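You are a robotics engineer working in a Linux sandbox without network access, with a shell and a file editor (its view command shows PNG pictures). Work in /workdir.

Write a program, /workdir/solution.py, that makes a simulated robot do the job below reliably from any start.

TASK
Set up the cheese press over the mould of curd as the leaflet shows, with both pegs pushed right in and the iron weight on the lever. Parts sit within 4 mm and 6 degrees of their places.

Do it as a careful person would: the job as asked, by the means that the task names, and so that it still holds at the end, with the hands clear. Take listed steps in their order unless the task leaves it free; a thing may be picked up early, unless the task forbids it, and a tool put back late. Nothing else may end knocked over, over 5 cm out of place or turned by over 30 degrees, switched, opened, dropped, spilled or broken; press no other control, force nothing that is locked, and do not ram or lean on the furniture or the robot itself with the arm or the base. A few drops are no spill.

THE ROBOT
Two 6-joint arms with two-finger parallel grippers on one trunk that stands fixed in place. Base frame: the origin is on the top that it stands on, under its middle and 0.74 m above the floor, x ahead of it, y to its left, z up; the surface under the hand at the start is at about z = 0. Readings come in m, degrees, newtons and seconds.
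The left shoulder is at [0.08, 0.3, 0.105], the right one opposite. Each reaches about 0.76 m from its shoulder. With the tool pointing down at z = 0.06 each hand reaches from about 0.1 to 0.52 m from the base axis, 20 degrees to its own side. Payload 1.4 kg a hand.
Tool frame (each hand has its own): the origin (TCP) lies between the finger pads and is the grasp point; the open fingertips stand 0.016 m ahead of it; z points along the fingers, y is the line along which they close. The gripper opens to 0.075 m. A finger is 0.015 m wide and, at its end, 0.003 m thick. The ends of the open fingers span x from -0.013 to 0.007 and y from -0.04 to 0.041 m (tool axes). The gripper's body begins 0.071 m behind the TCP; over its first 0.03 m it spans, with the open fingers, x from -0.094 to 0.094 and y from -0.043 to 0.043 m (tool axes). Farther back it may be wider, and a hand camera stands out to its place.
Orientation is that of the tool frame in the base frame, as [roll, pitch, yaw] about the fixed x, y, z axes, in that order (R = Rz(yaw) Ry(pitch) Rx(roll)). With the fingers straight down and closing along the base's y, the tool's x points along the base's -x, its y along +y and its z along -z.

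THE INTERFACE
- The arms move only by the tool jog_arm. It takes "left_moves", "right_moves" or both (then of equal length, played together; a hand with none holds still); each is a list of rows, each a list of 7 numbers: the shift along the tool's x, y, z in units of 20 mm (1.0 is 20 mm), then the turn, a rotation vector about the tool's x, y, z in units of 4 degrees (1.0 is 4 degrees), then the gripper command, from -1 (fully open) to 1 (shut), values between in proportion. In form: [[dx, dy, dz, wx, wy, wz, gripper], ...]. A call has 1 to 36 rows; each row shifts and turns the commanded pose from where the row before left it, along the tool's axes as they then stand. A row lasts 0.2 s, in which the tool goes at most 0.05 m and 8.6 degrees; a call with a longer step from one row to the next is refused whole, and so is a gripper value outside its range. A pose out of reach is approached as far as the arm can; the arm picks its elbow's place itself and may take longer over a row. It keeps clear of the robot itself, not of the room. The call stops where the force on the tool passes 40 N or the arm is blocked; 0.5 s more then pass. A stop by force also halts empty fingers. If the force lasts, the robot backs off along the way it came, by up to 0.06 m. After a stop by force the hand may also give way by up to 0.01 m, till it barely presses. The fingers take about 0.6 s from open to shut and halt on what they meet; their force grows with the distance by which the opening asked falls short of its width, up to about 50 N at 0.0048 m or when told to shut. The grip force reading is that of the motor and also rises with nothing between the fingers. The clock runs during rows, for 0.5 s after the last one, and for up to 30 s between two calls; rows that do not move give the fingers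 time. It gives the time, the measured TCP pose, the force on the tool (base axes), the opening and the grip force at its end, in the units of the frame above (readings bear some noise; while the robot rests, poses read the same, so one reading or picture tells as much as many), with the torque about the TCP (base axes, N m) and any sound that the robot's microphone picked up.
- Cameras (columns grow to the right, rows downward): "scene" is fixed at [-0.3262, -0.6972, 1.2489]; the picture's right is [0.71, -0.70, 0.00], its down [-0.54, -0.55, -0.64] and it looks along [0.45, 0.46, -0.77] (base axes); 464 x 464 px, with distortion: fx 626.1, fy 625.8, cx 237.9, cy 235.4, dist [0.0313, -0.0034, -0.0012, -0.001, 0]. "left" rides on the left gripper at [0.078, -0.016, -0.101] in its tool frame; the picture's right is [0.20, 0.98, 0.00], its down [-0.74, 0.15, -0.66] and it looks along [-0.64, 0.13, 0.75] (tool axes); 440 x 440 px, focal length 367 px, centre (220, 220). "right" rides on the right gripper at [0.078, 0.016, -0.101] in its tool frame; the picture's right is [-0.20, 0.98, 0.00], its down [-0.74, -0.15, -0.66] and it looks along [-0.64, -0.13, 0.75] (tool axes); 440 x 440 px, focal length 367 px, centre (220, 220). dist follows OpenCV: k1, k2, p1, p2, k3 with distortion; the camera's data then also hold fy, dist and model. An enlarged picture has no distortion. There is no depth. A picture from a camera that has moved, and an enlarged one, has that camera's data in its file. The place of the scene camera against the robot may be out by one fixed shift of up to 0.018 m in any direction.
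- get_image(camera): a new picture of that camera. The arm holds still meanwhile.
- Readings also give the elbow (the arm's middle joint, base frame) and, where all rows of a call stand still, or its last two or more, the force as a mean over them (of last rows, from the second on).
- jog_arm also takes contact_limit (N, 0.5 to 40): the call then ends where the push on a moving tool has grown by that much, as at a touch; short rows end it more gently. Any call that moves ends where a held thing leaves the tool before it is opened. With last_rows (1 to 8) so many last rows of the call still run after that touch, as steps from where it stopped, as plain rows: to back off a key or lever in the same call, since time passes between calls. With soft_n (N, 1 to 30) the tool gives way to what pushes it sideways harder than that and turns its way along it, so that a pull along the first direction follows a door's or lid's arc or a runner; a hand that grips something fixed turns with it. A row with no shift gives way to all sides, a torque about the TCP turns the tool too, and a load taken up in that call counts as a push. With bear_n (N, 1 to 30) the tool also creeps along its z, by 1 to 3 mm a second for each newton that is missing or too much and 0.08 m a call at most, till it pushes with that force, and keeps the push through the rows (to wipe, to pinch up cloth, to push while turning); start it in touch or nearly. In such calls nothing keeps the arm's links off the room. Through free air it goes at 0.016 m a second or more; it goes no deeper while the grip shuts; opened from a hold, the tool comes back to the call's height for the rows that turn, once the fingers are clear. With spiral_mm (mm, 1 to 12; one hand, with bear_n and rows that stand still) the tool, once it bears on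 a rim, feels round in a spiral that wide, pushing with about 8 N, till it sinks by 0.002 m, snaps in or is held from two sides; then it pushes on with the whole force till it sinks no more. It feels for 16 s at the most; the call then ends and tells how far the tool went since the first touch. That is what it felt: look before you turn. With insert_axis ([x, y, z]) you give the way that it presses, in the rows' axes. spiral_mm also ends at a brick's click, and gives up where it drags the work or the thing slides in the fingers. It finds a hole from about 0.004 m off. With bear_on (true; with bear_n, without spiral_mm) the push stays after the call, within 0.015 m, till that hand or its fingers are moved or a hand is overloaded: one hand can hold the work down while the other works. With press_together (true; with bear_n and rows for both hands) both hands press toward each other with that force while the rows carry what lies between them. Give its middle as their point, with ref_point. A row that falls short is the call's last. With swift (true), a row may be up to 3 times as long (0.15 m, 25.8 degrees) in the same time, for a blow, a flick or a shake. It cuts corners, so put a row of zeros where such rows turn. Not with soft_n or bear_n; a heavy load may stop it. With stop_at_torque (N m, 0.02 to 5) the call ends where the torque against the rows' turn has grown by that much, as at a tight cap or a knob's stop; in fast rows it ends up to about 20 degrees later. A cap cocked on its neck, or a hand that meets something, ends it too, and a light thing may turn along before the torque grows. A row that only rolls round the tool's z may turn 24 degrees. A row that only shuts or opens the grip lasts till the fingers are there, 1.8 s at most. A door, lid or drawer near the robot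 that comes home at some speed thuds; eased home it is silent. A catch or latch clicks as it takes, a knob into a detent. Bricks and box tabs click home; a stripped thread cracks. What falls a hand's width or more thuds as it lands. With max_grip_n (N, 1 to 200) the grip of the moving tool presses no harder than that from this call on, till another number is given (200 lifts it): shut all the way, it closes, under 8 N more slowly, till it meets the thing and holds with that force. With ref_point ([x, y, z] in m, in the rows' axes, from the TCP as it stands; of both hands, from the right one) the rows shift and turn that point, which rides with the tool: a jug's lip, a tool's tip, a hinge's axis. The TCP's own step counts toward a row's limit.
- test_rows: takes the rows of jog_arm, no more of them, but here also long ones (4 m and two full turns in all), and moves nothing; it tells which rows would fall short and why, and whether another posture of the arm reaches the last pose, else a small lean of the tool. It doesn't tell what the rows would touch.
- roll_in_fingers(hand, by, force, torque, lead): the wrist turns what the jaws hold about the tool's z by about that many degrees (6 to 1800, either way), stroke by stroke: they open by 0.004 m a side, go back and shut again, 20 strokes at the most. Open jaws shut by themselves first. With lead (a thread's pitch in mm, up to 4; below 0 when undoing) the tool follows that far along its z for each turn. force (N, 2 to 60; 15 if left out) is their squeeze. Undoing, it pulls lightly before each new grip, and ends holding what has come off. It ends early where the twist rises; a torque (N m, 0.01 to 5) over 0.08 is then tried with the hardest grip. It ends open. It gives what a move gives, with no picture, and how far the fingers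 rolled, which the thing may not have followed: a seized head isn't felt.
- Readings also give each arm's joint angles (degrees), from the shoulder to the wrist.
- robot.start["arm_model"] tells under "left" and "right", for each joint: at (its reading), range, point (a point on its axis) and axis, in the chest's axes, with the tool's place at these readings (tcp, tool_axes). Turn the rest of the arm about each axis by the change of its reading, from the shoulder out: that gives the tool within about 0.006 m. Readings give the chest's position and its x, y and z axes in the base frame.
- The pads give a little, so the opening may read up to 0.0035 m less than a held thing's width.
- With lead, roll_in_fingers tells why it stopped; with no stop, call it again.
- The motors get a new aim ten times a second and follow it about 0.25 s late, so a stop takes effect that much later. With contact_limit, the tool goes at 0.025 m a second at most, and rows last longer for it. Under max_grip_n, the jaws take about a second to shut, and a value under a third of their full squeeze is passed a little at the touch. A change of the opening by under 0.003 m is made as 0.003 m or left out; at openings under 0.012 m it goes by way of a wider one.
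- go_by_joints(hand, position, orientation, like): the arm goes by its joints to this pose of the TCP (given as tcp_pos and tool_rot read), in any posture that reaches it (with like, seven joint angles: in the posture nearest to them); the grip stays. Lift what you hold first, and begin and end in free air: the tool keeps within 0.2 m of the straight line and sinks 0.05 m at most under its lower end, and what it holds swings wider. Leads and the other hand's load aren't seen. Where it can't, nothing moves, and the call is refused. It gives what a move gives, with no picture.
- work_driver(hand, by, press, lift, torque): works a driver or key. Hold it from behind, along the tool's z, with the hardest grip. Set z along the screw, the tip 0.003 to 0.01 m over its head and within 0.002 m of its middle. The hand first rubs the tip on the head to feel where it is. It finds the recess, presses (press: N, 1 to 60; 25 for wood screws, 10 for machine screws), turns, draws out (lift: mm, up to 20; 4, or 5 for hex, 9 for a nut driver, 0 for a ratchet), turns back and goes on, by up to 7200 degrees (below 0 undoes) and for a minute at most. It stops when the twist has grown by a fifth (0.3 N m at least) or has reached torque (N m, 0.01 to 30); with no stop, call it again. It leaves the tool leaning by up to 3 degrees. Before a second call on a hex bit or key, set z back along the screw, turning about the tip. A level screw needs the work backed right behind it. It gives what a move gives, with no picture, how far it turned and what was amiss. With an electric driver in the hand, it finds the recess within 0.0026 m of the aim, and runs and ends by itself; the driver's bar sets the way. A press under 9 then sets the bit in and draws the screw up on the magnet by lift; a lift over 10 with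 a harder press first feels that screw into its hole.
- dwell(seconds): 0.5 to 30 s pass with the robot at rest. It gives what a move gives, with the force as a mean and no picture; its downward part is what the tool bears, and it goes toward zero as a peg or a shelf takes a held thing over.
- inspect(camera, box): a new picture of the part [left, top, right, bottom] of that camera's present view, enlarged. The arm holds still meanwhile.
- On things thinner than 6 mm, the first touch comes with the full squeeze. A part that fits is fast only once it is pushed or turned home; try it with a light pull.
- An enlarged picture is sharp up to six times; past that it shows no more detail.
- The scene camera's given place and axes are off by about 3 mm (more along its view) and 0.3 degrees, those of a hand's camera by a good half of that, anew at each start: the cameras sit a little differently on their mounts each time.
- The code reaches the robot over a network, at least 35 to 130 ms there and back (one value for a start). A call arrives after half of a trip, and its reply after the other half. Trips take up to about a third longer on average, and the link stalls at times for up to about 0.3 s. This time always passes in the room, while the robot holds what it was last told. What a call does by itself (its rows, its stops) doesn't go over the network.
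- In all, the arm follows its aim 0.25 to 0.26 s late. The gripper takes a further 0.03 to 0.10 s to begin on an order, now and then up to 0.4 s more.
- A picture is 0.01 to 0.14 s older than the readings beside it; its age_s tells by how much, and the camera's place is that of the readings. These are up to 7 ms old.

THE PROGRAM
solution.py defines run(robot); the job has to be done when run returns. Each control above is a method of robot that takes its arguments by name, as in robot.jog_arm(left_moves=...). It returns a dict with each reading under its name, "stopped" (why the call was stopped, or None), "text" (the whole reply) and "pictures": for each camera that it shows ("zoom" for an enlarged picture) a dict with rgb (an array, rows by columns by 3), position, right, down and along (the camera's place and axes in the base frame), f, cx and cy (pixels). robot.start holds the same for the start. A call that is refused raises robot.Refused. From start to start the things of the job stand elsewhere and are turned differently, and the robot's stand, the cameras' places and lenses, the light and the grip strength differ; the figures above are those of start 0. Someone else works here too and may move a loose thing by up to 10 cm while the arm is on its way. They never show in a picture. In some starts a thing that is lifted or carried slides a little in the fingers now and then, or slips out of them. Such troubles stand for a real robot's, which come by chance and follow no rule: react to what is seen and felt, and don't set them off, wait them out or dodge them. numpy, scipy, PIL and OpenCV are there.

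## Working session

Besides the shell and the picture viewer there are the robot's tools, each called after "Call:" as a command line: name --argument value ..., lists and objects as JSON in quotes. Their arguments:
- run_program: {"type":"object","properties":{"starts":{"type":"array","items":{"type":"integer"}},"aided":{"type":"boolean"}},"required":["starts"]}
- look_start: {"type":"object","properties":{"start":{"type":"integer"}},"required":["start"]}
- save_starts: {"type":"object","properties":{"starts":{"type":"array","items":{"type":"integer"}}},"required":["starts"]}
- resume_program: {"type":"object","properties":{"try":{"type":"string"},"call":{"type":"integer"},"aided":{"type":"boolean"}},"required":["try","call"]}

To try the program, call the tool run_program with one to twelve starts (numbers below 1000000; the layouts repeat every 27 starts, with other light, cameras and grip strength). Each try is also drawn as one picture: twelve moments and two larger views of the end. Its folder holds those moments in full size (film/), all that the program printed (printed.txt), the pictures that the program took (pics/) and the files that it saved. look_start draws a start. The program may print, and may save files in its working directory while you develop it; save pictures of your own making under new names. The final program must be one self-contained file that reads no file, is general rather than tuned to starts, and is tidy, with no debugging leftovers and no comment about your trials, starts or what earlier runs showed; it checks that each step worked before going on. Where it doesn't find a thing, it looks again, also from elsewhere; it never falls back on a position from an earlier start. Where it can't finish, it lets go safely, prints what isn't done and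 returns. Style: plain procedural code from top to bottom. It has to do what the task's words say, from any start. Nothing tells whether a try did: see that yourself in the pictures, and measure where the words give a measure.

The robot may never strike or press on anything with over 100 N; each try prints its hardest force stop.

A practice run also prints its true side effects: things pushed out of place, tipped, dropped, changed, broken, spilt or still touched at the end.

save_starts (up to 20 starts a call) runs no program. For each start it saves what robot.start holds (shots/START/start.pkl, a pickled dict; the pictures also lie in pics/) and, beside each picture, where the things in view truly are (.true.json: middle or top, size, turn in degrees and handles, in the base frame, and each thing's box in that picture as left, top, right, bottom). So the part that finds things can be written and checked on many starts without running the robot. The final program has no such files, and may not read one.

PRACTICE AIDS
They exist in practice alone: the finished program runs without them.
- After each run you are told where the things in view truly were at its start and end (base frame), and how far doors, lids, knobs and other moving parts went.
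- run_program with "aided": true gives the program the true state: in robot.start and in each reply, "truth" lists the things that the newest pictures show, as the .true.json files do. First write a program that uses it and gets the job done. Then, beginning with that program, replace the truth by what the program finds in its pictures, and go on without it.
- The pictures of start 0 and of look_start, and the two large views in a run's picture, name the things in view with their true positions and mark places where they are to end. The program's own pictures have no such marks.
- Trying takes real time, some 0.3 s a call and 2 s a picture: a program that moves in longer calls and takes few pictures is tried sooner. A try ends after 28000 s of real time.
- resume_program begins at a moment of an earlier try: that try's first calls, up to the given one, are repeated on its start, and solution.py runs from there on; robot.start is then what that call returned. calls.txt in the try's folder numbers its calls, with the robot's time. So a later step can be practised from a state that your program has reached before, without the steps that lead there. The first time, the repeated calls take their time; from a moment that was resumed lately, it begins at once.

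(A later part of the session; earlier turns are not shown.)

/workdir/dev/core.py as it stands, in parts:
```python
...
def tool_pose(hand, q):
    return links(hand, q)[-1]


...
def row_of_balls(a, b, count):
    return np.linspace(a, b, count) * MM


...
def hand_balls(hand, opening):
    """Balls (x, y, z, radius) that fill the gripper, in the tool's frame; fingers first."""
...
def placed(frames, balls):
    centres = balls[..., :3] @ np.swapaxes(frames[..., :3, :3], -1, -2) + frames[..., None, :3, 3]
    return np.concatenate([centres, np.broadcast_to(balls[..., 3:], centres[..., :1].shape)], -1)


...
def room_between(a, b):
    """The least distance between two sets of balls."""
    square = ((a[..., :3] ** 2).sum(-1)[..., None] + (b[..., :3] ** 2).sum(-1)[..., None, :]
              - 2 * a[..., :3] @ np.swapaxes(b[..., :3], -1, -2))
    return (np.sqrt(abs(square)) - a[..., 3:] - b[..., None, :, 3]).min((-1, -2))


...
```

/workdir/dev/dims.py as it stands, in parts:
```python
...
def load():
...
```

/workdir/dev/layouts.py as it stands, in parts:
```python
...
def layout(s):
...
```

```bash
cd /workdir; cat src/p9_job.py; cat dev/mock.py; cat /tmp/c2.py; cat dev/layouts.py dev/truth.py tools/build.py
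```

```text
# ---------------------------------------------------------------- the steps of the leaflet

def peg_seat(x, y, z):
    return shift(x * MM, y * MM, z * MM) @ spin(0, -np.pi / 2)


# For each part: the part it sits on, its seat in that one's frame, and how far it goes in.
SEATS = {"dish": ("base", shift(-0.055, 0, 0.046), 0.007),
         "mould": ("base", shift(-0.055, 0, 0.05), 0.014),
         "follower": ("mould", shift(z=0.048), 0.024),
         "drilled post": ("base", shift(-0.13, 0, 0.0163), 0.03),
         "plain post": ("base", shift(0.02, 0, 0.0163), 0.03),
         "long peg": ("base", peg_seat(-130, -56, 31), 0.081),
         "rail": ("base", shift(-0.055, 0, 0.1647), 0.09),
         "ram": ("rail", shift(z=-0.0287), 0.0444),
         "lever": ("drilled post", shift(0.1322, 0, 0.1935), 0.033),
         "short peg": ("drilled post", peg_seat(0, -14.9, 215.6), 0.039),
         "weight": ("lever", shift(0.139, 0, 0.036), 0.027)}
POSTS = ("drilled post", "plain post")


def way_in(name):
    return UP if "peg" in name else -UP


def seat_of(w, name):
    """Where a part belongs, in the room; the rail and the lever go by the posts' tops."""
    anchor, T, _ = SEATS[name]
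    if name not in ("rail", "lever"):
        return where(w, anchor) @ T
    base = where(w, "base")
    a, b = (apply(inverse(base) @ where(w, post), (0, 0, 0.216)) for post in POSTS)
    heading = spin(2, np.arctan2(b[1] - a[1], b[0] - a[0]))
    if name == "rail":
        return base @ shift(*(a + b)[:2] / 2, T[2, 3]) @ heading
    return base @ shift(*a) @ heading @ shift(0.1322, 0, -0.0225)


def seat_lift(w, name):
    return -seat_of(w, name)[:3, :3] @ way_in(name) * (SEATS[name][2] + 0.012)


def start_lift(w, name):
    """The shift that frees a part from where it lies."""
    T = where(w, name)
    if "peg" in name and T[2, 3] > 0.02:
        return -T[:3, 2] * (SEATS[name][2] + 0.008)
    return UP * (0.042 if name == "ram" else 0.03)


# For each part: the points of it that go in first, what they meet, and how much to picture.
LEADS = {"dish": [((0, 0, 0), "base", 0.07)], "mould": [((0, 0, 0.01), "dish", 0.06)],
         "follower": [((0, 0, 0), "mould", 0.05)],
         "drilled post": [((0, 0, 0), "base", 0.04)], "plain post": [((0, 0, 0), "base", 0.04)],
         "long peg": [((0, 0, 0.075), "base", 0.04)],
         "rail": [((-0.075, 0, 0), "drilled post", 0.04), ((0.075, 0, 0), "plain post", 0.04)],
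         "ram": [((0, 0, 0), "rail", 0.035)],
         "lever": [((-0.132, 0, 0.011), "drilled post", 0.04), ((0.018, 0, 0.011), "plain post", 0.04)],
         "short peg": [((0, 0, 0.03), "drilled post", 0.035)], "weight": [((0, 0, 0.005), "lever", 0.045)]}


def holder_of(w, name):
    parent = w["frames"][name][0]
    return parent if parent in HANDS else None


def tool_for(w, name, T):
    """The pose of the tool that has the held thing at T."""
    return T @ inverse(w["frames"][name][1])


def go(w, hand, T):
    """Takes the tool through free air to a pose, with the other arm out of the way."""
    if not w["held"][OTHER[hand]]:
        park(w, OTHER[hand])
    return travel(w, hand, reading_for(w, hand, T))


def holds(w, hand):
    """Whether the fingers stand as far apart as the thing between them is wide."""
    width = GRASPS[w["held"][hand]]["width"][w["grasp"][hand]["row"]]
    return max(width - 0.006, 0.0012) < w["width"][hand] < width + 0.004


def open_hand(w, hand, back):
    """Takes all push off, opens the fingers and draws them back."""
    w["load"][hand] = (0.0, np.zeros(3))
    relax(w, hand)
    w["held"][hand] = None
    work_fingers(w, hand, 5)
    start = where(w, hand)
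    return any(glide(w, hand, start @ shift(*share * BACKS[back])) for share in (1, 0.7, 0.4))


def take(w, name, grasp):
    """Grips a thing, where it stands or in the other hand."""
    hand, G, giver = grasp["hand"], grasp["G"], holder_of(w, name)
    w["opening"][hand], w["grasp"][hand] = GRASPS[name]["opening"][grasp["row"]], grasp
    back = BACKS[grasp["back"]]
    note(w, "TAKE", name, hand, G[:3, 3] / MM, (where(w, name) @ G)[:3, 2], grasp["back"])  # DEV
    if not go(w, hand, where(w, name) @ G @ shift(*back)):
        return False
    look_round(w, hand)
    if look(w, hand, [name], slides=(4,)) is False and look(w, "scene", [name], slides=(4,)) is not True:
        return seek(w, name) and False
    for share in (0.45, 0):
        T = where(w, name) @ G @ shift(*share * back)
        if not glide(w, hand, T):
            return False
        nudge(w, hand, T, 0.002 if share else 0.001)
        if share:
            look(w, hand, [name], around(G[:3, 3], 0.06))
    note(w, "at grasp", to_twist(inverse(where(w, name) @ G) @ where(w, hand)) / np.repeat([MM, DEG], 3))  # DEV
    w["held"][hand] = name
    work_fingers(w, hand, 6)
    note(w, "closed", w["width"][hand] / MM, w["reply"][hand + "_grip_force"])  # DEV
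    if not holds(w, hand):
        open_hand(w, hand, grasp["back"])
        loosen(w, name, wobble(w, name, 4))
        return False
    off = to_twist(relative(w, hand, name)[0] @ G) * [1, 0, 1, 0, 1, 0]
    T = from_twist(off) @ inverse(G)
    about = adjoint(inverse(T))
    set_frame(w, name, hand, T, about @ doubt((1.5, 1.5, 1.5), (1.5, 2, 1.5)) @ about.T)
    w["load"][hand] = (NEWTONS[name], apply(T, MIDDLE[name]))
    if giver:
        open_hand(w, giver, w["grasp"][giver]["back"])
    relax(w, hand)
    return True


def lift(w, name, by):
    """Frees a thing that was just gripped, along a straight line."""
    hand, start = holder_of(w, name), where(w, name)
    for share in (min(0.008 / np.linalg.norm(by), 1), 1):
        T = tool_for(w, name, moved(start, share * by))
        glide(w, hand, T, 0.025)
        nudge(w, hand, T, 0.002)
        note(w, "lift", to_twist(inverse(T) @ where(w, hand)) / np.repeat([MM, DEG], 3), push_on(w, hand), w["width"][hand] / MM)  # DEV
    look(w, hand, [name])
    look(w, "scene", [name])
    return holds(w, hand)


def push_on(w, hand):
    """The force that the arm's springs put on the tool, beyond what it carries."""
    q = w["q"][hand]
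    arms = np.array([torques(hand, links(hand, q), (0, 0, 0), way) for way in np.eye(3)]).T
    band = FRICTION * STIFFNESS
    return np.linalg.lstsq(arms / band[:, None], (w["aim"][hand] - aim_for(w, hand, q)) / FRICTION, rcond=None)[0]


def off_line(w, name):
    """How far a part is from its seat along its way in, and how far beside that way."""
    seat, T = seat_of(w, name), where(w, name)
    points = np.array([point for point, _, _ in LEADS[name]])
    miss = apply(inverse(seat) @ T, points) - points
    along = miss @ way_in(name)
    return -along.mean(), np.linalg.norm(miss - np.outer(along, way_in(name)), axis=1).max()


def lead_doubt(w, name, point, meets):
    """The spread of a leading point across its way in, against what it meets (room axes)."""
    T = where(w, name)
    across = T[:3, :3] @ (np.eye(3) - 0.7 * np.outer(way_in(name), way_in(name))) @ adjoint(shift(*-np.array(point)))[:3]
    return across @ relative(w, meets, name)[2] @ across.T


def look_at_leads(w, name, cameras):
    for camera, (point, meets, reach) in itertools.product(cameras, LEADS[name]):
        look(w, camera, [meets, name], around(point, reach))


def hover(w, name, left):
    """The tool pose that has the part this far before its seat."""
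    return tool_for(w, name, seat_of(w, name) @ shift(*-way_in(name) * left))


def line_up(w, name, left):
    """Brings a held part to this distance before its seat, watched from as many sides as it takes."""
    hand = holder_of(w, name)
    helper = OTHER[hand]
    way = reading_for(w, hand, np.array([hover(w, name, left), hover(w, name, 0),
                                         hover(w, name, 0) @ shift(*BACKS[w["grasp"][hand]["back"]])]))
    keep_off = body_balls(w, hand, way[~np.isnan(way).any(1)]).reshape(-1, 4)
    look_at_leads(w, name, (hand, "scene"))
    for attempt in range(5):
        doubts = [lead_doubt(w, name, point, meets) for point, meets, _ in LEADS[name]]
        k = np.argmax([np.trace(spread) for spread in doubts])
        sure = np.trace(doubts[k]) < 0.0006 ** 2
        note(w, "line up", name, np.array(off_line(w, name)) / MM, np.sqrt(np.trace(doubts[k])) / MM)  # DEV
        if (attempt == 0 or not sure) and not w["held"][helper]:
            point, meets, reach = LEADS[name][k]
            w["opening"][helper] = OPEN
            watch(w, helper, [meets, name], around(point, reach), doubts[k], keep_off)
            look_round(w, helper)
            look_at_leads(w, name, [helper])
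        elif off_line(w, name)[1] < 0.001 and abs(off_line(w, name)[0] - left) < 0.002:
            return True
        glide(w, hand, hover(w, name, left), 0.025)
        nudge(w, hand, hover(w, name, left), 0.0006)
        look_at_leads(w, name, [helper])
    return off_line(w, name)[1] < 0.002


def drive(w, name, left, most):
    """Moves a held part in till that much of the way is left; False if it takes more than most N."""
    hand = holder_of(w, name)
    way = seat_of(w, name)[:3, :3] @ way_in(name)
    step = 0.008
    for _ in range(40):
        now = off_line(w, name)[0]
        note(w, "drive", np.array(off_line(w, name)) / MM, push_on(w, hand), np.round(gap(where(w, name), seat_of(w, name))[1] / DEG, 1), w["reply"][hand + "_ft_force"])  # DEV
        if now < left + 0.001:
            return True
        if push_on(w, hand) @ way > most or not glide(w, hand, hover(w, name, max(now - step, left - 0.001)), 0.025):
            break
        step = np.clip(1.5 * (now - off_line(w, name)[0]), 0.004, 0.015)
    return False


def put_in(w, name, route):
    """Takes a held part to its seat, sets it in and lets go."""
    hand, depth = holder_of(w, name), SEATS[name][2]
    helper = OTHER[hand]
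    rehang(w, name, hand, wobble(w, name, 0.5), inverse(route["turn"]))
    w["grasp"][hand]["back"] = route["back"]
    note(w, "PUT IN", name, hand, hover(w, name, 0)[:3, 2], reading_for(w, hand, hover(w, name, 0)) / DEG)  # DEV
    if not any(go(w, hand, hover(w, name, depth + extra)) for extra in (0.025, 0.012)):
        return False
    for _ in range(3):
        loosen(w, name, wobble(w, name, 0.7))
        if not holds(w, hand) or not line_up(w, name, depth + 0.005):
            return False
        if drive(w, name, max(depth - 0.009, 0), 5):
            look_at_leads(w, name, [helper])
            if off_line(w, name)[0] < depth - 0.005:
                break
        relax(w, hand)
        glide(w, hand, hover(w, name, depth + 0.008), 0.025)
    else:
        return False
    for _ in range(3):
        drive(w, name, -0.003 if "peg" in name else 0.001, 10 if "peg" in name else 6)
        loosen(w, name, wobble(w, name, 0.5))
        look_at_leads(w, name, [helper])
        look(w, helper, [name])
        note(w, "driven", np.array(off_line(w, name)) / MM)  # DEV
        if off_line(w, name)[0] < 0.002:
            break
    rehang(w, name, SEATS[name][0], doubt(1, 1))
    open_hand(w, hand, route["back"])
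    for camera in (hand, helper, "scene"):
        look(w, camera, [SEATS[name][0], name], slides=(4, 12))
    note(w, "RESULT", name, to_twist(inverse(seat_of(w, name)) @ where(w, name)) / np.repeat([MM, DEG], 3))  # DEV
    dev_truth(w)  # DEV
    return True


def pass_on(w, name, route):
    """Gives a held thing to the other hand, or sets it down to be gripped anew."""
    hand, station = holder_of(w, name), route["station"]
    w["grasp"][hand]["back"] = route["back"]
    note(w, "PASS ON", name, hand, station[:3, 3] / MM, route["in air"])  # DEV
    if route["in air"]:
        if go(w, hand, route["tool"]):
            nudge(w, hand, route["tool"], 0.003)
            look(w, "scene", [name])
            take(w, name, route["next"])
    elif go(w, hand, tool_for(w, name, moved(station, 0.03 * UP))):
        look_round(w, hand)
        for height in (0.008, -0.002):
            glide(w, hand, tool_for(w, name, moved(station, height * UP)), 0.02)
            nudge(w, hand, tool_for(w, name, moved(station, height * UP)))
        set_frame(w, name, "room", station, doubt((3, 3, 1), (0.3, 0.3, 2)))
        open_hand(w, hand, route["back"])
        look(w, hand, [name])


def fit_home(w, name):
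    """Does one step of the leaflet."""
    for _ in range(8):
        if holder_of(w, name) and not holds(w, holder_of(w, name)):
            note(w, "LOST", name)  # DEV
            return False
        by = start_lift(w, name)
        route = plan_route(w, name, by, seat_of(w, name), seat_lift(w, name))
        note(w, "ROUTE", name, route and route["value"])  # DEV
        if route is None:
            continue
        if "pick" in route and not (take(w, name, route["pick"]) and lift(w, name, by)):
            continue
        if route["station"] is not None:
            pass_on(w, name, route)
        elif "pick" not in route and put_in(w, name, route):
            return True
    return False


def run(robot):
    w = new_world(robot)
    dev_begin(w)  # DEV
    for hand in HANDS:
        park(w, hand)
    for name in ("base", "peg block", "rack", "lever", *NEWTONS):
        look(w, "scene", [name])
    for hand in HANDS:
        for _ in range(2):
            watch(w, hand, ["base"], CORNERS["base"], np.eye(3) * 0.003 ** 2)
            look_round(w, hand)
        park(w, hand)
    for name in SEATS:
        if not fit_home(w, name):
            print("Not done:", name)
            break
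    for hand in HANDS:
        park(w, hand)
    dev_end(w)  # DEV
"""Kinematic stand-in for the robot: checks logic and planning without the simulator."""
import sys,os;sys.path.insert(0,'/workdir/dev')
import core
from layouts import *
W={}
class Mock:
    class Refused(Exception): pass
    def __init__(s,k):
        s.start=pickle.load(open(f'/workdir/shots/{k}/start.pkl','rb'));s.k=k
        s.cmd={h:read_pose(s.start,h) for h in HANDS};s.t=0;s.n=0
    def reply(s):
        w=W['w'];r={'stopped':None,'clock':s.t,'text':''}
        for h in HANDS:
            q=joints_for(h,s.cmd[h]);assert not np.isnan(q).any()
            q0=q
            for _ in range(3): q=q0+load_torques(w,h,links(h,q))/STIFFNESS
            T=tool_pose(h,q)
            r[h+'_tcp_pos']=T[:3,3];r[h+'_tool_rot']=Rotation.from_matrix(T[:3,:3]).as_euler('xyz',degrees=True)
            r[h+'_joint angles']=np.insert(q/DEG,2,0);r[h+'_grip_force']=0.;r[h+'_ft_force']=[0,0,0]
            r[h+'_grip_width']=GRASPS[w['held'][h]]['width'][w['grasp'][h]['row']]-.001 if w['held'][h] else w['opening'][h]
        return r
    def jog_arm(s,**k):
        for h in HANDS:
            rows=k.get(h+'_moves',[]);assert len(rows)<=36
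            for r in rows:
                t=np.array(r[:6])*np.repeat([.02,4*DEG],3)
                assert np.linalg.norm(t[:3])<=.05 and np.linalg.norm(t[3:])<=8.6*DEG and -1<=r[6]<=1,r
                s.cmd[h]=s.cmd[h]@from_twist(t)
            s.t+=.2*len(rows)
        s.t+=.6
        return s.reply()
    def test_rows(s,**k): return {}
    def inspect(s,camera,box):
        p=dict(s.start['pictures'][camera]);z=len(p['rgb'])/(box[2]-box[0]);s.n+=1
        p.update(f=p['f']*z,cx=(p['cx']-box[0])*z,cy=(p['cy']-box[1])*z)
        return {'pictures':{'zoom':p}}
def fake_view(p): return {'f':p['f'],'size':len(p['rgb']),'centre':np.array([p['cx'],p['cy']])}
def fake_fit(view,name,T,spread,others,rng):
    m=edge_marks(view,name,T,others,100)
    if len(m['X'])<12: return None
    rows=np.einsum('nik,nk->ni',pixel_motion(view,T,m['X']),m['normal'])
    k=0.8/np.hypot(.35,.00015*view['f']/m['X'][:,2])/np.sqrt(max(len(rows)/25,1))
    return {'pose':T,'surprise':0,'middle':apply(inverse(T),m['X'].mean(0)),'swell':m['outward']*np.hypot(.3,.0002*view['f']/m['X'][:,2])*k,'quality':.9,'length':m['length'].sum(),'rows':rows*k[:,None],'values':np.zeros(len(rows))}
def begin(w):
    W['w']=w;w['log'],w['truth'],w['calls']=open('/tmp/mock%d.txt'%w['robot'].k,'w'),{},0
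    for n,T in layout(w['robot'].k%27).items():
        A=adjoint(pose(T[:3,:3].T));set_frame(w,n,'room',T,A@doubt((3,3,.7),(.2,.2,2))@A.T)
        if n in UPRIGHT+('rail',): w['resting'][n]=T
core.make_view=fake_view;core.fit_part=fake_fit;core.dev_fit=lambda *a:0;core.dev_begin=begin;core.dev_end=lambda w:0
if __name__=='__main__':
    for k in map(int,sys.argv[1:]):
        r=Mock(k);t=time.time();core.run(r);print(k,'sim %.0f s, %d pictures, %d calls, cpu %.0f s'%(r.t,r.n,0,time.time()-t),flush=True)
import sys;sys.path.insert(0,'/workdir/dev')
from layouts import *
print({n:len(g['G']) for n,g in GRASPS.items()})
for s in map(int,sys.argv[1:]):
    w=world(s);o=[];t=time.time()
    for n in SEATS:
        if n in w['frames']:
            r=plan_route(w,n,start_lift(w,n),seat_of(w,n),seat_lift(w,n))
            if r is None: o.append(n[:5]+':NONE')
            else:
                z=(where(w,n)@r['pick']['G'])[2,2]
                o.append('%s:%s%s %.1f'%(n[:3],r['hand'][0].upper(),'' if r['station'] is None else ('~' if r['in air'] else '_' if r['station'][2,3]<.03 else '^')+r['next']['hand'][0].upper(),r['value']/(2 if r['station'] is None else 1)))
        set_frame(w,n,'room',seat_of(w,n),doubt(1,.3))
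    print(s,' '.join(o),'%.0fs'%(time.time()-t),flush=True)
import sys;sys.path.insert(0,'/workdir/dev')
from truth import *
import pickle,time,json,glob
np.set_printoptions(precision=1,suppress=True,linewidth=160)
def layout(s):
    T={}
    for k in (s,s+27):
      for f in glob.glob(f'/workdir/shots/{k}/pics/*.true.json'):
        j=json.load(open(f))
        for t in (j if isinstance(j,list) else j['things']): T[t['name']]=t
    P=true_poses(list(T.values()))
    c=P['peg block'][:3,3]-[-.111,.12,0]
    P.setdefault('ram',shift(c[0],c[1],.004))
    P.setdefault('long peg',P['peg block']@shift(-.03,-.0448,.03)@spin(0,-np.pi/2))
    P.setdefault('short peg',P['peg block']@shift(.03,-.0448,.03)@spin(0,-np.pi/2))
    return P
def world(s):
    st=pickle.load(open(f'/workdir/shots/{s}/start.pkl','rb'));w=new_world(type('R',(),{'start':st}))
    for n,T in layout(s%27).items():
        set_frame(w,n,'room',T,doubt(1,.3))
        if n in UPRIGHT+('rail',): w['resting'][n]=T
    for h in HANDS: w['q'][h]=PARK
    return w
from core import *
NAMES={'cheese press base':'base','whey dish':'dish','cheese mould':'mould','round follower':'follower','drilled post':'drilled post','plain post':'plain post','guide rail':'rail','square ram':'ram','press lever':'lever','iron weight':'weight','long peg':'long peg','short peg':'short peg','leaflet':'leaflet'}
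def bbox(n):
    C=np.vstack([s['corners'] for s in SHAPES[n]]);return (C.min(0)+C.max(0))/2
def true_poses(things,fixtures=True):
    P={}
    for t in things:
        n=NAMES.get(t['name'])
        if not n: continue
        R=spin(2,t['yaw']*DEG)
        if 'peg' in n: R=R@spin(0,-t['tilt']*DEG)
        elif t['tilt']>45: R=R@spin(1,t['tilt']*DEG)
        P[n]=shift(*t['centre'])@R@shift(*-bbox(n))
        if t['foot_top_z'][0]==0 and t['tilt']==0: P[n][2,3]=0
    if fixtures:
        c=None
        for t in things:
            if t['name']=='square ram': c=np.array(t['centre'])
        if c is None:
            for t in things:
                if t['name']=='short peg': c=np.array(t['centre'])+[.147,-.09,0]
        if c is not None:
            Z=spin(2,-np.pi/2)
            P['rack']=shift(c[0],c[1]+0.07,0)@Z
            P['peg block']=shift(c[0]-.111,c[1]+.12,0)@Z
            P['cradle']=shift(c[0]+.03,c[1]+.4,0)@Z
    return P
import sys,glob,re
def build(files,final=False):
    s='\n\n'.join(open(f).read() for f in files)
    if final:
        s=re.sub(r'[ ]*#DEV\{.*?#DEV\}\n','',s,flags=re.S)
        s=''.join(l for l in s.splitlines(True) if '# DEV' not in l)
        s=re.sub(r'\n{4,}','\n\n\n',s).rstrip()+'\n'
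    return s
if __name__=='__main__':
    parts=sorted(glob.glob('/workdir/src/p*.py'))
    open('/workdir/dev/core.py','w').write(build(parts))
    if 'final' in sys.argv: open('/workdir/solution.py','w').write(build(parts,True))
    elif 'dev' in sys.argv: open('/workdir/solution.py','w').write(build(parts))
```

View /workdir/start0/pics/000_scene.png

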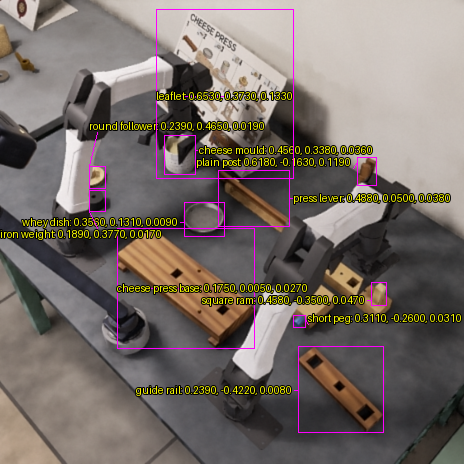

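```bash
cd /workdir; ls runs runs/015_start14 | head -80; ls pics v; cat runs/015_start14/printed.txt | tail -30; grep -v "  fit [0-9]\|path \|arrived\|watch" runs/015_start14/log.txt | grep "TAKE\|RESULT\|PUT IN\|PASS\|ROUTE" | head -70
```

```text
runs:
002_start1
004_start10
005_start9
006_start15
006_start21
006_start7
006_start9
007_start9
008_start18
008_start22
008_start45
009_start18
010_start18
011_start18
012_start18
013_start14
013_start22
014_start14
014_start22
015_start14
015_start2
015_start22
016_start14
016_start2
016_start22
017_start14
017_start22

runs/015_start14:
calls.txt
film
film.png
fits
fits.pkl
log.txt
pics
printed.txt
solution.py
pics:

v:
a.png
  41.5    12 ROUTE dish 2.0
  41.5    12 TAKE dish right [50.2 -1.4 21.4] [-0.  -0.2 -1. ] 0
  62.5    13 ROUTE dish 4.0
  62.5    13 PUT IN dish right [ 0.1 -0.2 -1. ] [ 32.1   8.3 111.1  58.4 101.3 -86.5]
 122.9    21 RESULT dish [-0.4  0.5  0.  -0.1  0.   0.2]
 122.9    21 ROUTE mould 2.0
 122.9    21 TAKE mould right [-36.7  16.1  66.6] [ 0.4  0.3 -0.9] 0
 151.9    22 ROUTE mould 4.0
 151.9    22 PUT IN mould right [ 0.5  0.2 -0.9] [  4.6 -19.  124.1  43.8  79.7 -19.2]
 196.4    28 RESULT mould [ 1.8 -0.9  0.1  0.2  0.2  0.1]
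 196.4    28 ROUTE follower 1.89
 196.4    28 TAKE follower right [-1.3 -5.  32.6] [ 0.1  0.3 -0.9] 0
 235.2    29 ROUTE follower 4.0
 235.2    29 PUT IN follower right [ 0.3  0.2 -0.9] [ 13.6 -12.4 113.7  58.2  80.5 -26.7]
 298.8    38 RESULT follower [ 0.3  0.3 -1.4  0.4  0.3  0.1]
 298.8    39 ROUTE drilled post 2.0
 298.8    39 TAKE drilled post left [ -4.8   0.  128.5] [-0.7 -0.7 -0.3] 0
 331.1    40 ROUTE drilled post 4.0
 331.1    40 PUT IN drilled post left [-0.  -0.9 -0.3] [ 48.   21.5  99.7   1.   50.3 -18.2]
 366.1    43 RESULT drilled post [-0.2  0.1  0.3 -0.2  0.3  0.2]
 366.1    43 ROUTE plain post 1.8
 366.1    43 TAKE plain post right [  0.    5.  171.4] [ 0.8 -0.4 -0.5] 0
 396.7    44 ROUTE plain post 3.6
 396.7    44 PUT IN plain post right [ 0.9 -0.  -0.5] [  1.8 -51.3 137.4  30.9  94.1   2.1]
 477.6    53 RESULT plain post [ 0.8  0.5  0.4  0.  -0.1  0.4]
 477.6    53 ROUTE long peg 1.19
 477.6    53 TAKE long peg right [ -0.   -2.8 -21.1] [ 0.8 -0.  -0.6] 0
 515.5    54 ROUTE long peg 2.44
 515.5    54 PUT IN long peg right [ 0.8  0.1 -0.6] [ 58.2 -38.9 162.8  12.9 125.7  54.4]
 603.4    63 RESULT long peg [-0.2 -0.4  0.8 -0.2 -0.3 -0.6]
 603.4    64 ROUTE rail 0.62
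 603.4    64 TAKE rail right [-26.    0.   19.4] [-0.2  0.1 -1. ] 1
 648.0    65 PASS ON rail right [420.9  81.7 218.6] True
 662.5    66 TAKE rail left [-61.    0.   10.7] [-0.3  0.9  0.2] 0
 662.5    67 ROUTE rail 0.59
 662.5    67 PASS ON rail right [ 420.4 -180.8  357. ] True
 672.5    67 TAKE rail left [61.  -0.  10.7] [ 0.6 -0.8 -0. ] 0
 696.6    67 ROUTE rail 2.8
 696.6    67 PUT IN rail left [-0.1 -1.   0. ] [ 47.   25.1 111.1 -43.1  46.    2.3]
 747.3    70 RESULT rail [-0.7 -0.5  0.6 -0.1  0.1 -0.2]
 747.3    70 ROUTE ram 2.0
 747.3    70 TAKE ram right [-0.  -4.2 69.6] [ 0.8 -0.  -0.6] 0
 779.7    71 ROUTE ram 4.0
 779.7    71 PUT IN ram right [ 0.8 -0.  -0.6] [ 27.7 -34.3 120.8  45.3 112.9  21.3]
 835.7    78 RESULT ram [ 0.2  0.1 -0.3 -0.3  0.1 -0.2]
 835.7    79 ROUTE lever 0.57
 835.7    79 TAKE lever right [60.6  0.  25.9] [ 0.   0.5 -0.9] 2
 865.5    79 PASS ON lever right [243.4 206.6 130.2] True
 879.0    81 TAKE lever left [-29.9  -4.6  22.2] [ 0.6 -0.5 -0.7] 4
 904.2    82 ROUTE lever 2.55
 904.2    82 PUT IN lever left [ 0.9 -0.4 -0. ] [ 79.8  49.2  63.7 -18.  149.4 -88. ]
 965.2    86 RESULT lever [-2.4 -0.6 -2.9 -0.   4.5  0.1]
 965.2    87 ROUTE short peg 1.92
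 965.2    87 TAKE short peg right [  0.    0.4 -17.2] [ 0.7 -0.  -0.7] 0
 982.7    88 ROUTE short peg 1.6
 982.7    88 TAKE short peg right [ -0.7  -2.7 -21.1] [ 0.7 -0.2 -0.7] 0
 997.6    89 ROUTE short peg 3.2
 997.6    89 PUT IN short peg right [ 0.8  0.3 -0.6] [ 34.2 -39.9 121.5  41.6 100.6  46. ]
1142.8   105 RESULT short peg [-0.3 -7.   5.4  2.4  0.6  0.7]
1142.8   106 ROUTE weight 1.8
1142.8   106 TAKE weight right [ 2.1 -3.7 17.4] [ 0.4  0.5 -0.8] 0
1174.9   106 ROUTE weight 3.68
1174.9   106 PUT IN weight right [ 0.6 -0.1 -0.8] [-33.4 -20.   96.7  62.9  77.6 -10.3]
1255.9   118 RESULT weight [-6.   8.4 -0.  -1.  -0.6  0.1]
```

View /workdir/runs/015_start14/film.png

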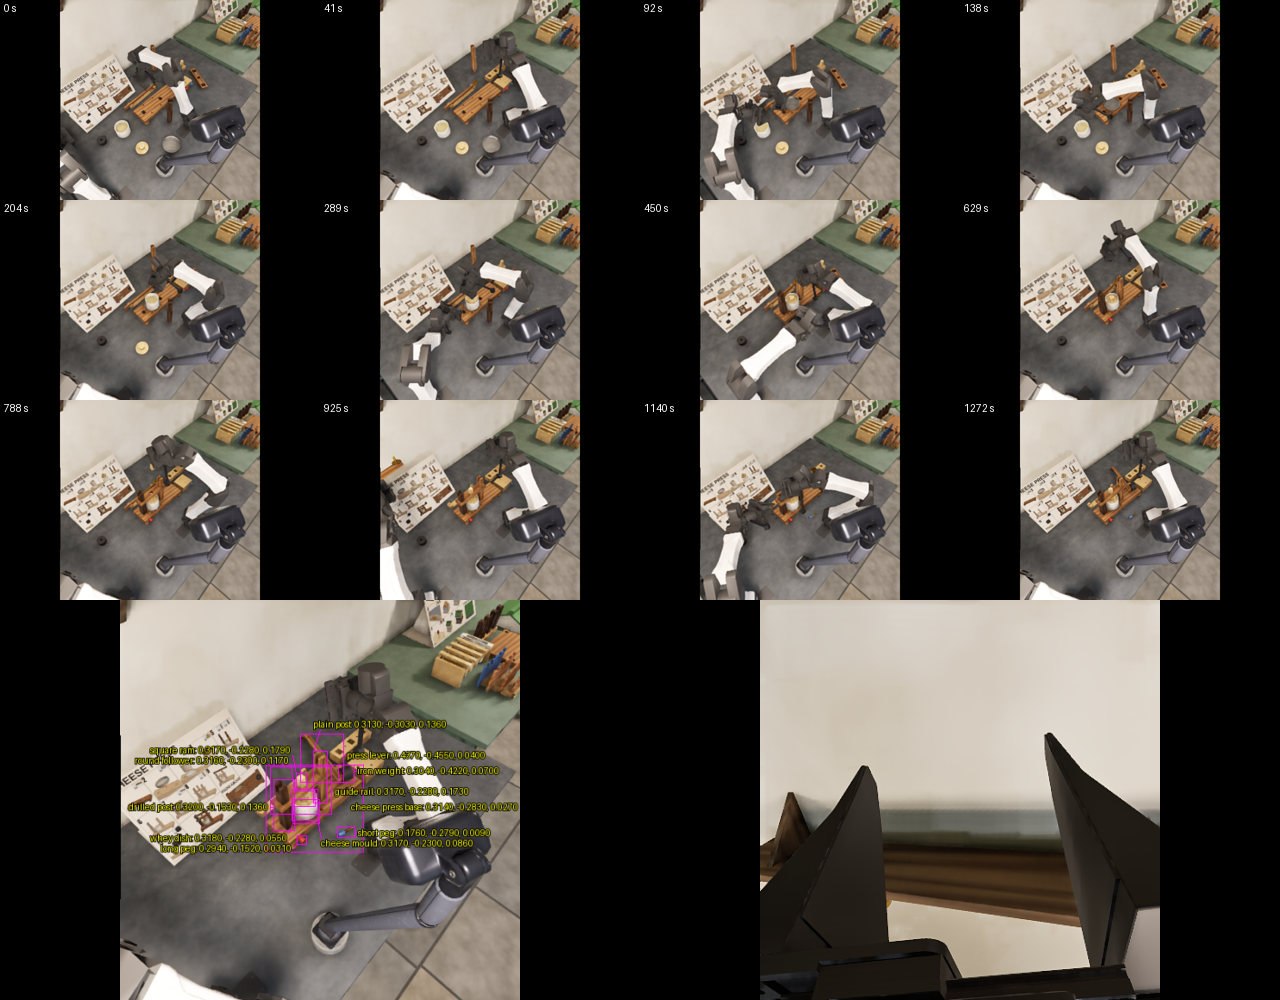

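```bash
cd /workdir; export OMP_NUM_THREADS=1 OPENBLAS_NUM_THREADS=1; cat > /tmp/lay.py <<'E'
import sys;sys.path.insert(0,'/workdir/dev')
from layouts import *
for s in range(27):
    try: P=layout(s)
    except Exception as e: print(s,'ERR',e); continue
    B=P['base'];yaw=np.degrees(np.arctan2(B[1,0],B[0,0]))
    f=lambda n: '%s(%.0f,%.0f)'%(n[:5],*(P[n][:2,3]*1000)) if n in P else n+'?'
    print(s,'base(%.0f,%.0f,%.0f)'%(*(B[:2,3]*1000),yaw),*[f(n) for n in ('drilled post','plain post','rail','peg block','lever','weight','dish','mould','follower')])
E
python3 /tmp/lay.py; ls /tmp/pr2.pkl /tmp/*.py
```

```text
0 base(175,5,93) drill(540,-214) plain(618,-163) rail(239,-422) peg b(347,-230) lever(488,50) weigh(189,377) dish(356,131) mould(456,338) follo(239,465)
1 base(365,253,-84) drill(504,-262) plain(547,251) rail(348,-268) peg b(347,-30) lever(488,250) weigh(397,710) dish(128,468) mould(338,518) follo(179,630)
2 base(372,-225,-88) drill(555,-734) plain(529,-572) rail(193,-656) peg b(347,-530) lever(488,-250) weigh(179,81) dish(200,-146) mould(317,40) follo(345,226)
3 base(264,42,-54) drill(475,-146) plain(615,-167) rail(230,-466) peg b(347,-230) lever(488,50) weigh(359,493) dish(253,322) mould(409,390) follo(197,514)
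4 base(326,-107,-92) drill(547,-312) plain(554,-440) rail(312,-552) peg b(297,-380) lever(438,-100) weigh(324,266) dish(160,-141) mould(375,154) follo(269,394)
5 base(374,-110,-86) drill(206,-195) plain(272,-570) rail(247,-487) peg b(347,-380) lever(488,-100) weigh(321,245) dish(189,-16) mould(464,148) follo(246,149)
6 base(222,-138,-97) drill(578,-560) plain(559,-298) rail(233,-599) peg b(347,-430) lever(488,-150) weigh(347,180) dish(152,125) mould(458,85) follo(233,294)
7 base(244,-109,-6) drill(86,-205) plain(555,-170) rail(289,-506) peg b(347,-330) lever(488,-50) weigh(228,430) dish(201,87) mould(332,196) follo(262,328)
8 base(368,-206,-88) drill(629,-575) plain(213,-499) rail(279,-706) peg b(347,-530) lever(488,-250) weigh(474,246) dish(194,24) mould(347,63) follo(249,239)
9 base(247,-208,-94) drill(658,-414) plain(612,-571) rail(266,-602) peg b(347,-480) lever(488,-200) weigh(131,158) dish(289,120) mould(397,-42) follo(385,304)
10 base(313,-81,-69) drill(415,-337) plain(589,-251) rail(217,-613) peg b(347,-380) lever(488,-100) weigh(475,308) dish(300,182) mould(457,192) follo(180,230)
11 base(282,-163,123) drill(645,-305) plain(562,-535) rail(282,-573) peg b(347,-430) lever(488,-150) weigh(475,237) dish(249,126) mould(418,93) follo(315,288)
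12 base(371,140,-84) drill(560,179) plain(597,-213) rail(128,-75) peg b(347,-130) lever(488,150) weigh(403,567) dish(181,131) mould(255,402) follo(303,511)
13 base(378,238,-90) drill(606,98) plain(649,-134) rail(211,-139) peg b(347,-30) lever(488,250) weigh(346,506) dish(204,194) mould(450,541) follo(87,605)
14 base(314,-283,-92) drill(171,-232) plain(554,-494) rail(245,-657) peg b(297,-530) lever(438,-250) weigh(374,138) dish(57,-121) mould(332,12) follo(169,9)
15 base(372,-218,-90) drill(198,-378) plain(544,-517) rail(289,-688) peg b(347,-530) lever(488,-250) weigh(440,155) dish(122,-104) mould(408,18) follo(209,123)
16 base(360,149,-94) drill(567,-250) plain(600,73) rail(148,24) peg b(347,-130) lever(488,150) weigh(443,566) dish(195,294) mould(339,437) follo(136,468)
17 base(277,104,-1) drill(179,2) plain(175,-131) rail(273,-343) peg b(347,-130) lever(488,150) weigh(334,607) dish(317,318) mould(456,525) follo(226,476)
18 base(372,-57,-92) drill(634,-323) plain(656,-228) rail(249,-554) peg b(347,-330) lever(488,-50) weigh(331,419) dish(162,-13) mould(321,200) follo(175,220)
19 base(368,41,-92) drill(478,-427) plain(613,-22) rail(267,-376) peg b(347,-230) lever(488,50) weigh(318,403) dish(95,137) mould(420,318) follo(453,465)
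20 base(351,-38,-89) drill(401,-561) plain(543,-265) rail(223,-505) peg b(347,-330) lever(488,-50) weigh(492,329) dish(85,131) mould(442,222) follo(245,241)
21 base(317,-71,87) drill(171,-467) plain(125,-200) rail(314,-550) peg b(347,-330) lever(556,-159) weigh(434,307) dish(206,261) mould(448,195) follo(344,423)
22 base(304,287,-91) drill(226,42) plain(577,34) rail(169,-110) peg b(347,-30) lever(488,250) weigh(477,614) dish(114,445) mould(450,491) follo(105,619)
23 base(353,-210,-85) drill(589,-333) plain(201,-603) rail(146,-438) peg b(347,-530) lever(488,-250) weight? dish(216,70) mould(467,70) follo(334,240)
24 ERR 'peg block'
25 base(372,-178,-94) drill(349,-660) plain(163,-329) rail(151,-477) peg b(347,-430) lever(488,-150) weigh(449,216) dish(165,-83) mould(370,79) follo(143,113)
26 base(346,-173,-81) drill(623,-208) plain(548,-571) rail(162,-595) peg b(347,-430) lever(488,-150) weigh(408,256) dish(135,35) mould(381,76) follo(290,225)
/tmp/a1.py
/tmp/a2.py
/tmp/a3.py
/tmp/a4.py
/tmp/a5.py
/tmp/b1.py
/tmp/b2.py
/tmp/b3.py
/tmp/c1.py
/tmp/c2.py
/tmp/c3.py
/tmp/l.py
/tmp/lay.py
/tmp/pr.py
/tmp/pr2.pkl
/tmp/pr2.py
/tmp/pr3.py
/tmp/t.py
```

```bash
cd /workdir; cat /tmp/pr2.py /tmp/pr3.py; cat runs/017_start14/solution.py | tail -60
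```

```text
import sys;sys.path.insert(0,'/workdir/dev')
from layouts import *
import re,collections
D=[]
for f in glob.glob('/workdir/runs/017_*/probe.pkl'): D+=pickle.load(open(f,'rb'))
print(len(D),[t for *_,t in D if 'short' in t][:2])
def pair(a,b):
    d=np.linalg.norm(a[:,None,:3]-b[:,:3],axis=2)-a[:,None,3]-b[:,3];i,j=np.unravel_index(d.argmin(),d.shape);return d[i,j],i,j
def body(h,q):
    fr=links(h,q);return np.vstack([placed(fr[-1],hand_balls(h,OPEN)),arm_balls(fr)])
out=[]
for h,Q,qo,t in D:
    m=re.search(r'short: row (\d+)',t);k=int(m.group(1))-1 if m else None
    why='body' if "robot's body" in t else 'other' if 'other arm' in t else 'self' if m else 'ok'
    q=Q[-1] if k is None else Q[k] if k==0 else (Q[k]+Q[k-1])/2
    b=body(h,q);o=body(OTHER[h],qo);n=len(hand_balls(h,OPEN))
    P={'stand':pair(b[:n],stand_balls(h)),'upper':pair(b[:n],b[n:n+9]),'trunk':pair(np.vstack([b[:n],b[n+2:]]),TRUNK_BALLS),'ostand':pair(b,stand_balls(OTHER[h])),'other':pair(b,o)}
    out.append((h,q,qo,why,P,t))
pickle.dump(out,open('/tmp/pr2.pkl','wb'))
for why in ('body','other','self','ok'):
    G=collections.defaultdict(list)
    for h,q,qo,y,P,t in out:
        if y==why:
            k=min(P,key=lambda k:P[k][0]) if y!='other' else 'other';G[k].append(P[k][0]*1000)
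    for k,v in G.items(): print(why,k,len(v),np.percentile(v,[0,10,25,50,75,90,97,100]))
print(n)
for key in ('stand','upper','trunk','other'):
    G=collections.defaultdict(list)
    for h,q,qo,y,P,t in out:
        if y in('body','other') and (min(P,key=lambda k:P[k][0]) if y!='other' else 'other')==key: G[P[key][1]].append(round(P[key][0]*1000))
    print(key,{int(i):(len(v),int(np.median(v)),max(v)) for i,v in sorted(G.items())})
import sys;sys.path.insert(0,'/workdir/dev')
from layouts import *
out=pickle.load(open('/tmp/pr2.pkl','rb'))
out.append(('left',np.array([-67.2,-32.7,159,39.6,63.8,111.4])*DEG,PARK,'L22',None,''))
for h,q,qo,y,P,t in out:
    if y=='L22' or y=='body' and min(v[0] for v in P.values())>0.011:
        fr=links(h,q);b=placed(fr[-1],hand_balls(h,OPEN));d=np.linalg.norm(b[:,None,:3]-stand_balls(h)[:,:3],axis=2).min(1)-b[:,3]-.052;i=d.argmin();j=(b[:,2]-b[:,3]).argmin()
        print(y,h[0],np.round(q/DEG).astype(int),'d %.0f'%(d[i]*1000),i,np.round((b[i,:3]-[.06,.3*SIDE[h],0])*[1,SIDE[h],1]*1000).astype(int),'low',j,np.round((b[j,:3]-[.06,.3*SIDE[h],0])*[1,SIDE[h],1]*1000).astype(int),P and min(P,key=lambda k:P[k][0]))
print(hand_balls('left',OPEN)[[24,25,31,44,45,46,48,49]]*1000)
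import sys;sys.path.insert(0,'/workdir/dev')
from core import *
import pickle
def run(robot):
    w=new_world(robot);dev_begin(w);rng=np.random.default_rng(int(abs(robot.start['whey' and 'truth'][0]['centre'][0])*1e4));out=[]
    for h in HANDS: park(w,h)
    def probe(hand,count,near_other):
        bare=dict(w,frames={k:v for k,v in w['frames'].items() if k not in SHAPES})
        space=space_for(bare,hand)
        q=rng.uniform(LOW+.03,HIGH-.03,(60000,6));T=tool_pose(hand,q)
        ok=(abs(np.nan_to_num(joints_for(hand,T),nan=9)-q).max(1)<.01)&(T[:,2,3]>.02)&(T[:,2,3]<.5)&(T[:,0,3]>0)&(T[:,2,2]<.4)&(abs(q[:,0])<1.7)
        if near_other: ok&=np.linalg.norm(T[:,:3,3]-where(w,OTHER[hand])[:3,3],axis=1)<.2
        q=q[ok][:4500];r=np.concatenate([room(space,q[i:i+300]) for i in range(0,len(q),300)])
        floor=np.array([(lambda b:(b[:,2]-b[:,3]).min())(placed(tool_pose(hand,p),space['balls'])) for p in q])
        q=q[(r>-.03)&(r<.02)&(floor>r+.001)&(floor>0)][:count]
        for p in q:
            t=1-np.linspace(1,0,37)**1.6;Q=w['aim'][hand]+t[:,None]*(p-w['aim'][hand]);T=tool_pose(hand,Q)
            rows=[(to_twist(s)/np.repeat([.02,4*DEG],3)).tolist()+[-1] for s in inverse(T[:-1])@T[1:]]
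            try: t=robot.test_rows(**{hand+'_moves':rows})['text']
            except robot.Refused as e: t='REFUSED '+str(e)
            out.append((hand,Q[1:],w['q'][OTHER[hand]],t))
    for hand in HANDS:
        probe(hand,130,False)
    for hand in HANDS:
        o=OTHER[hand];n=0
        while n<3:
            p=rng.uniform(LOW+.2,HIGH-.2);T=tool_pose(o,p)
            if abs(T[1,3])<.15 and .25<T[0,3]<.5 and .25<T[2,3]<.4 and T[2,2]<.2 and room(space_for(w,o),p[None])[0]>.05 and travel(w,o,p):
                probe(hand,25,True);n+=1
        park(w,o)
    pickle.dump(out,open('probe.pkl','wb'))
```

```bash
cd /workdir; export OMP_NUM_THREADS=1 OPENBLAS_NUM_THREADS=1; cat > /tmp/pr4.py <<'E'
import sys;sys.path.insert(0,'/workdir/dev')
from layouts import *
import re
from scipy.optimize import minimize
out=pickle.load(open('/tmp/pr2.pkl','rb'))
out.append(('left',np.array([-67.2,-32.7,159,39.6,63.8,111.4])*DEG,PARK,'body',{'stand':(0.03,),'trunk':(1,),'upper':(1,),'ostand':(1,),'other':(1,)},''))
pos,neg=[],[]
for h,q,qo,y,P,t in out:
    b=placed(tool_pose(h,q),hand_balls(h,OPEN));b[:,:3]=(b[:,:3]-[.06,.3*SIDE[h],0])*[1,SIDE[h],1]
    if y=='body' and P['stand'][0]<.06 and min(P[k][0] for k in ('trunk','ostand','upper'))>0.015: pos.append(b)
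    elif P['stand'][0]<.08: neg.append(b)
pos,neg=np.array(pos),np.array(neg);print(len(pos),len(neg))
def model(p):
    a,z,r,R,R2,x=p
    return np.vstack([row_of_balls((0,-a,z,r),(0,a,z,r),7),row_of_balls((0,0,20,R),(x,0,105,R2),3)])
def d(b,p): return room_between(b,model(p))*1000
for p in [(0,0,1,52,52,10),(80,10,45,60,62,10),(70,10,55,60,65,10),(65,0,65,60,68,10),(85,10,50,65,70,5)]:
    print(p,np.percentile(d(pos,p),[0,10,25,50,75,90,97,100]),np.percentile(d(neg,p),[0,10,25,50]))
f=lambda p:(lambda v:np.mean(np.maximum(v,0)*4+np.maximum(-v,0)))(d(pos,p))+0.5*np.maximum(-d(neg,p),0).mean()
r=minimize(f,(70,10,55,60,65,10),method='Nelder-Mead');print(r.x,r.fun,np.percentile(d(pos,r.x),[0,10,25,50,75,90,97,100]),np.percentile(d(neg,r.x),[0,10,25,50]))
E
python3 /tmp/pr4.py
```

```text
52 193
(0, 0, 1, 52, 52, 10) [-6.8 -0.1  2.6  6.9 15.3 30.4 37.9 46.6] [-22.1  -1.    5.2  15.3]
(80, 10, 45, 60, 62, 10) [-15.8 -10.1  -7.4  -3.    5.5   9.1  13.1  15.5] [-32.1 -11.1  -4.9   5.1]
(70, 10, 55, 60, 65, 10) [-18.1 -13.1 -10.4  -5.8   0.1   4.7   6.3   8.3] [-35.1 -14.1  -7.8   2.2]
(65, 0, 65, 60, 68, 10) [-21.1 -16.1 -13.4  -8.7  -1.9   2.4   4.6   5.3] [-38.1 -17.1 -10.8  -0.8]
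(85, 10, 50, 65, 70, 5) [-20.6 -15.2 -11.2  -7.1  -0.8   2.7   8.3  10.9] [-38.6 -16.9 -11.2  -0. ]
[ 66.   18.2  58.  -20.5  60.4   9. ] 7.934555330077486 [-17.8  -9.3  -7.   -4.4  -0.    2.8   4.2   5.9] [-30.2  -9.5  -3.6   7. ]
```

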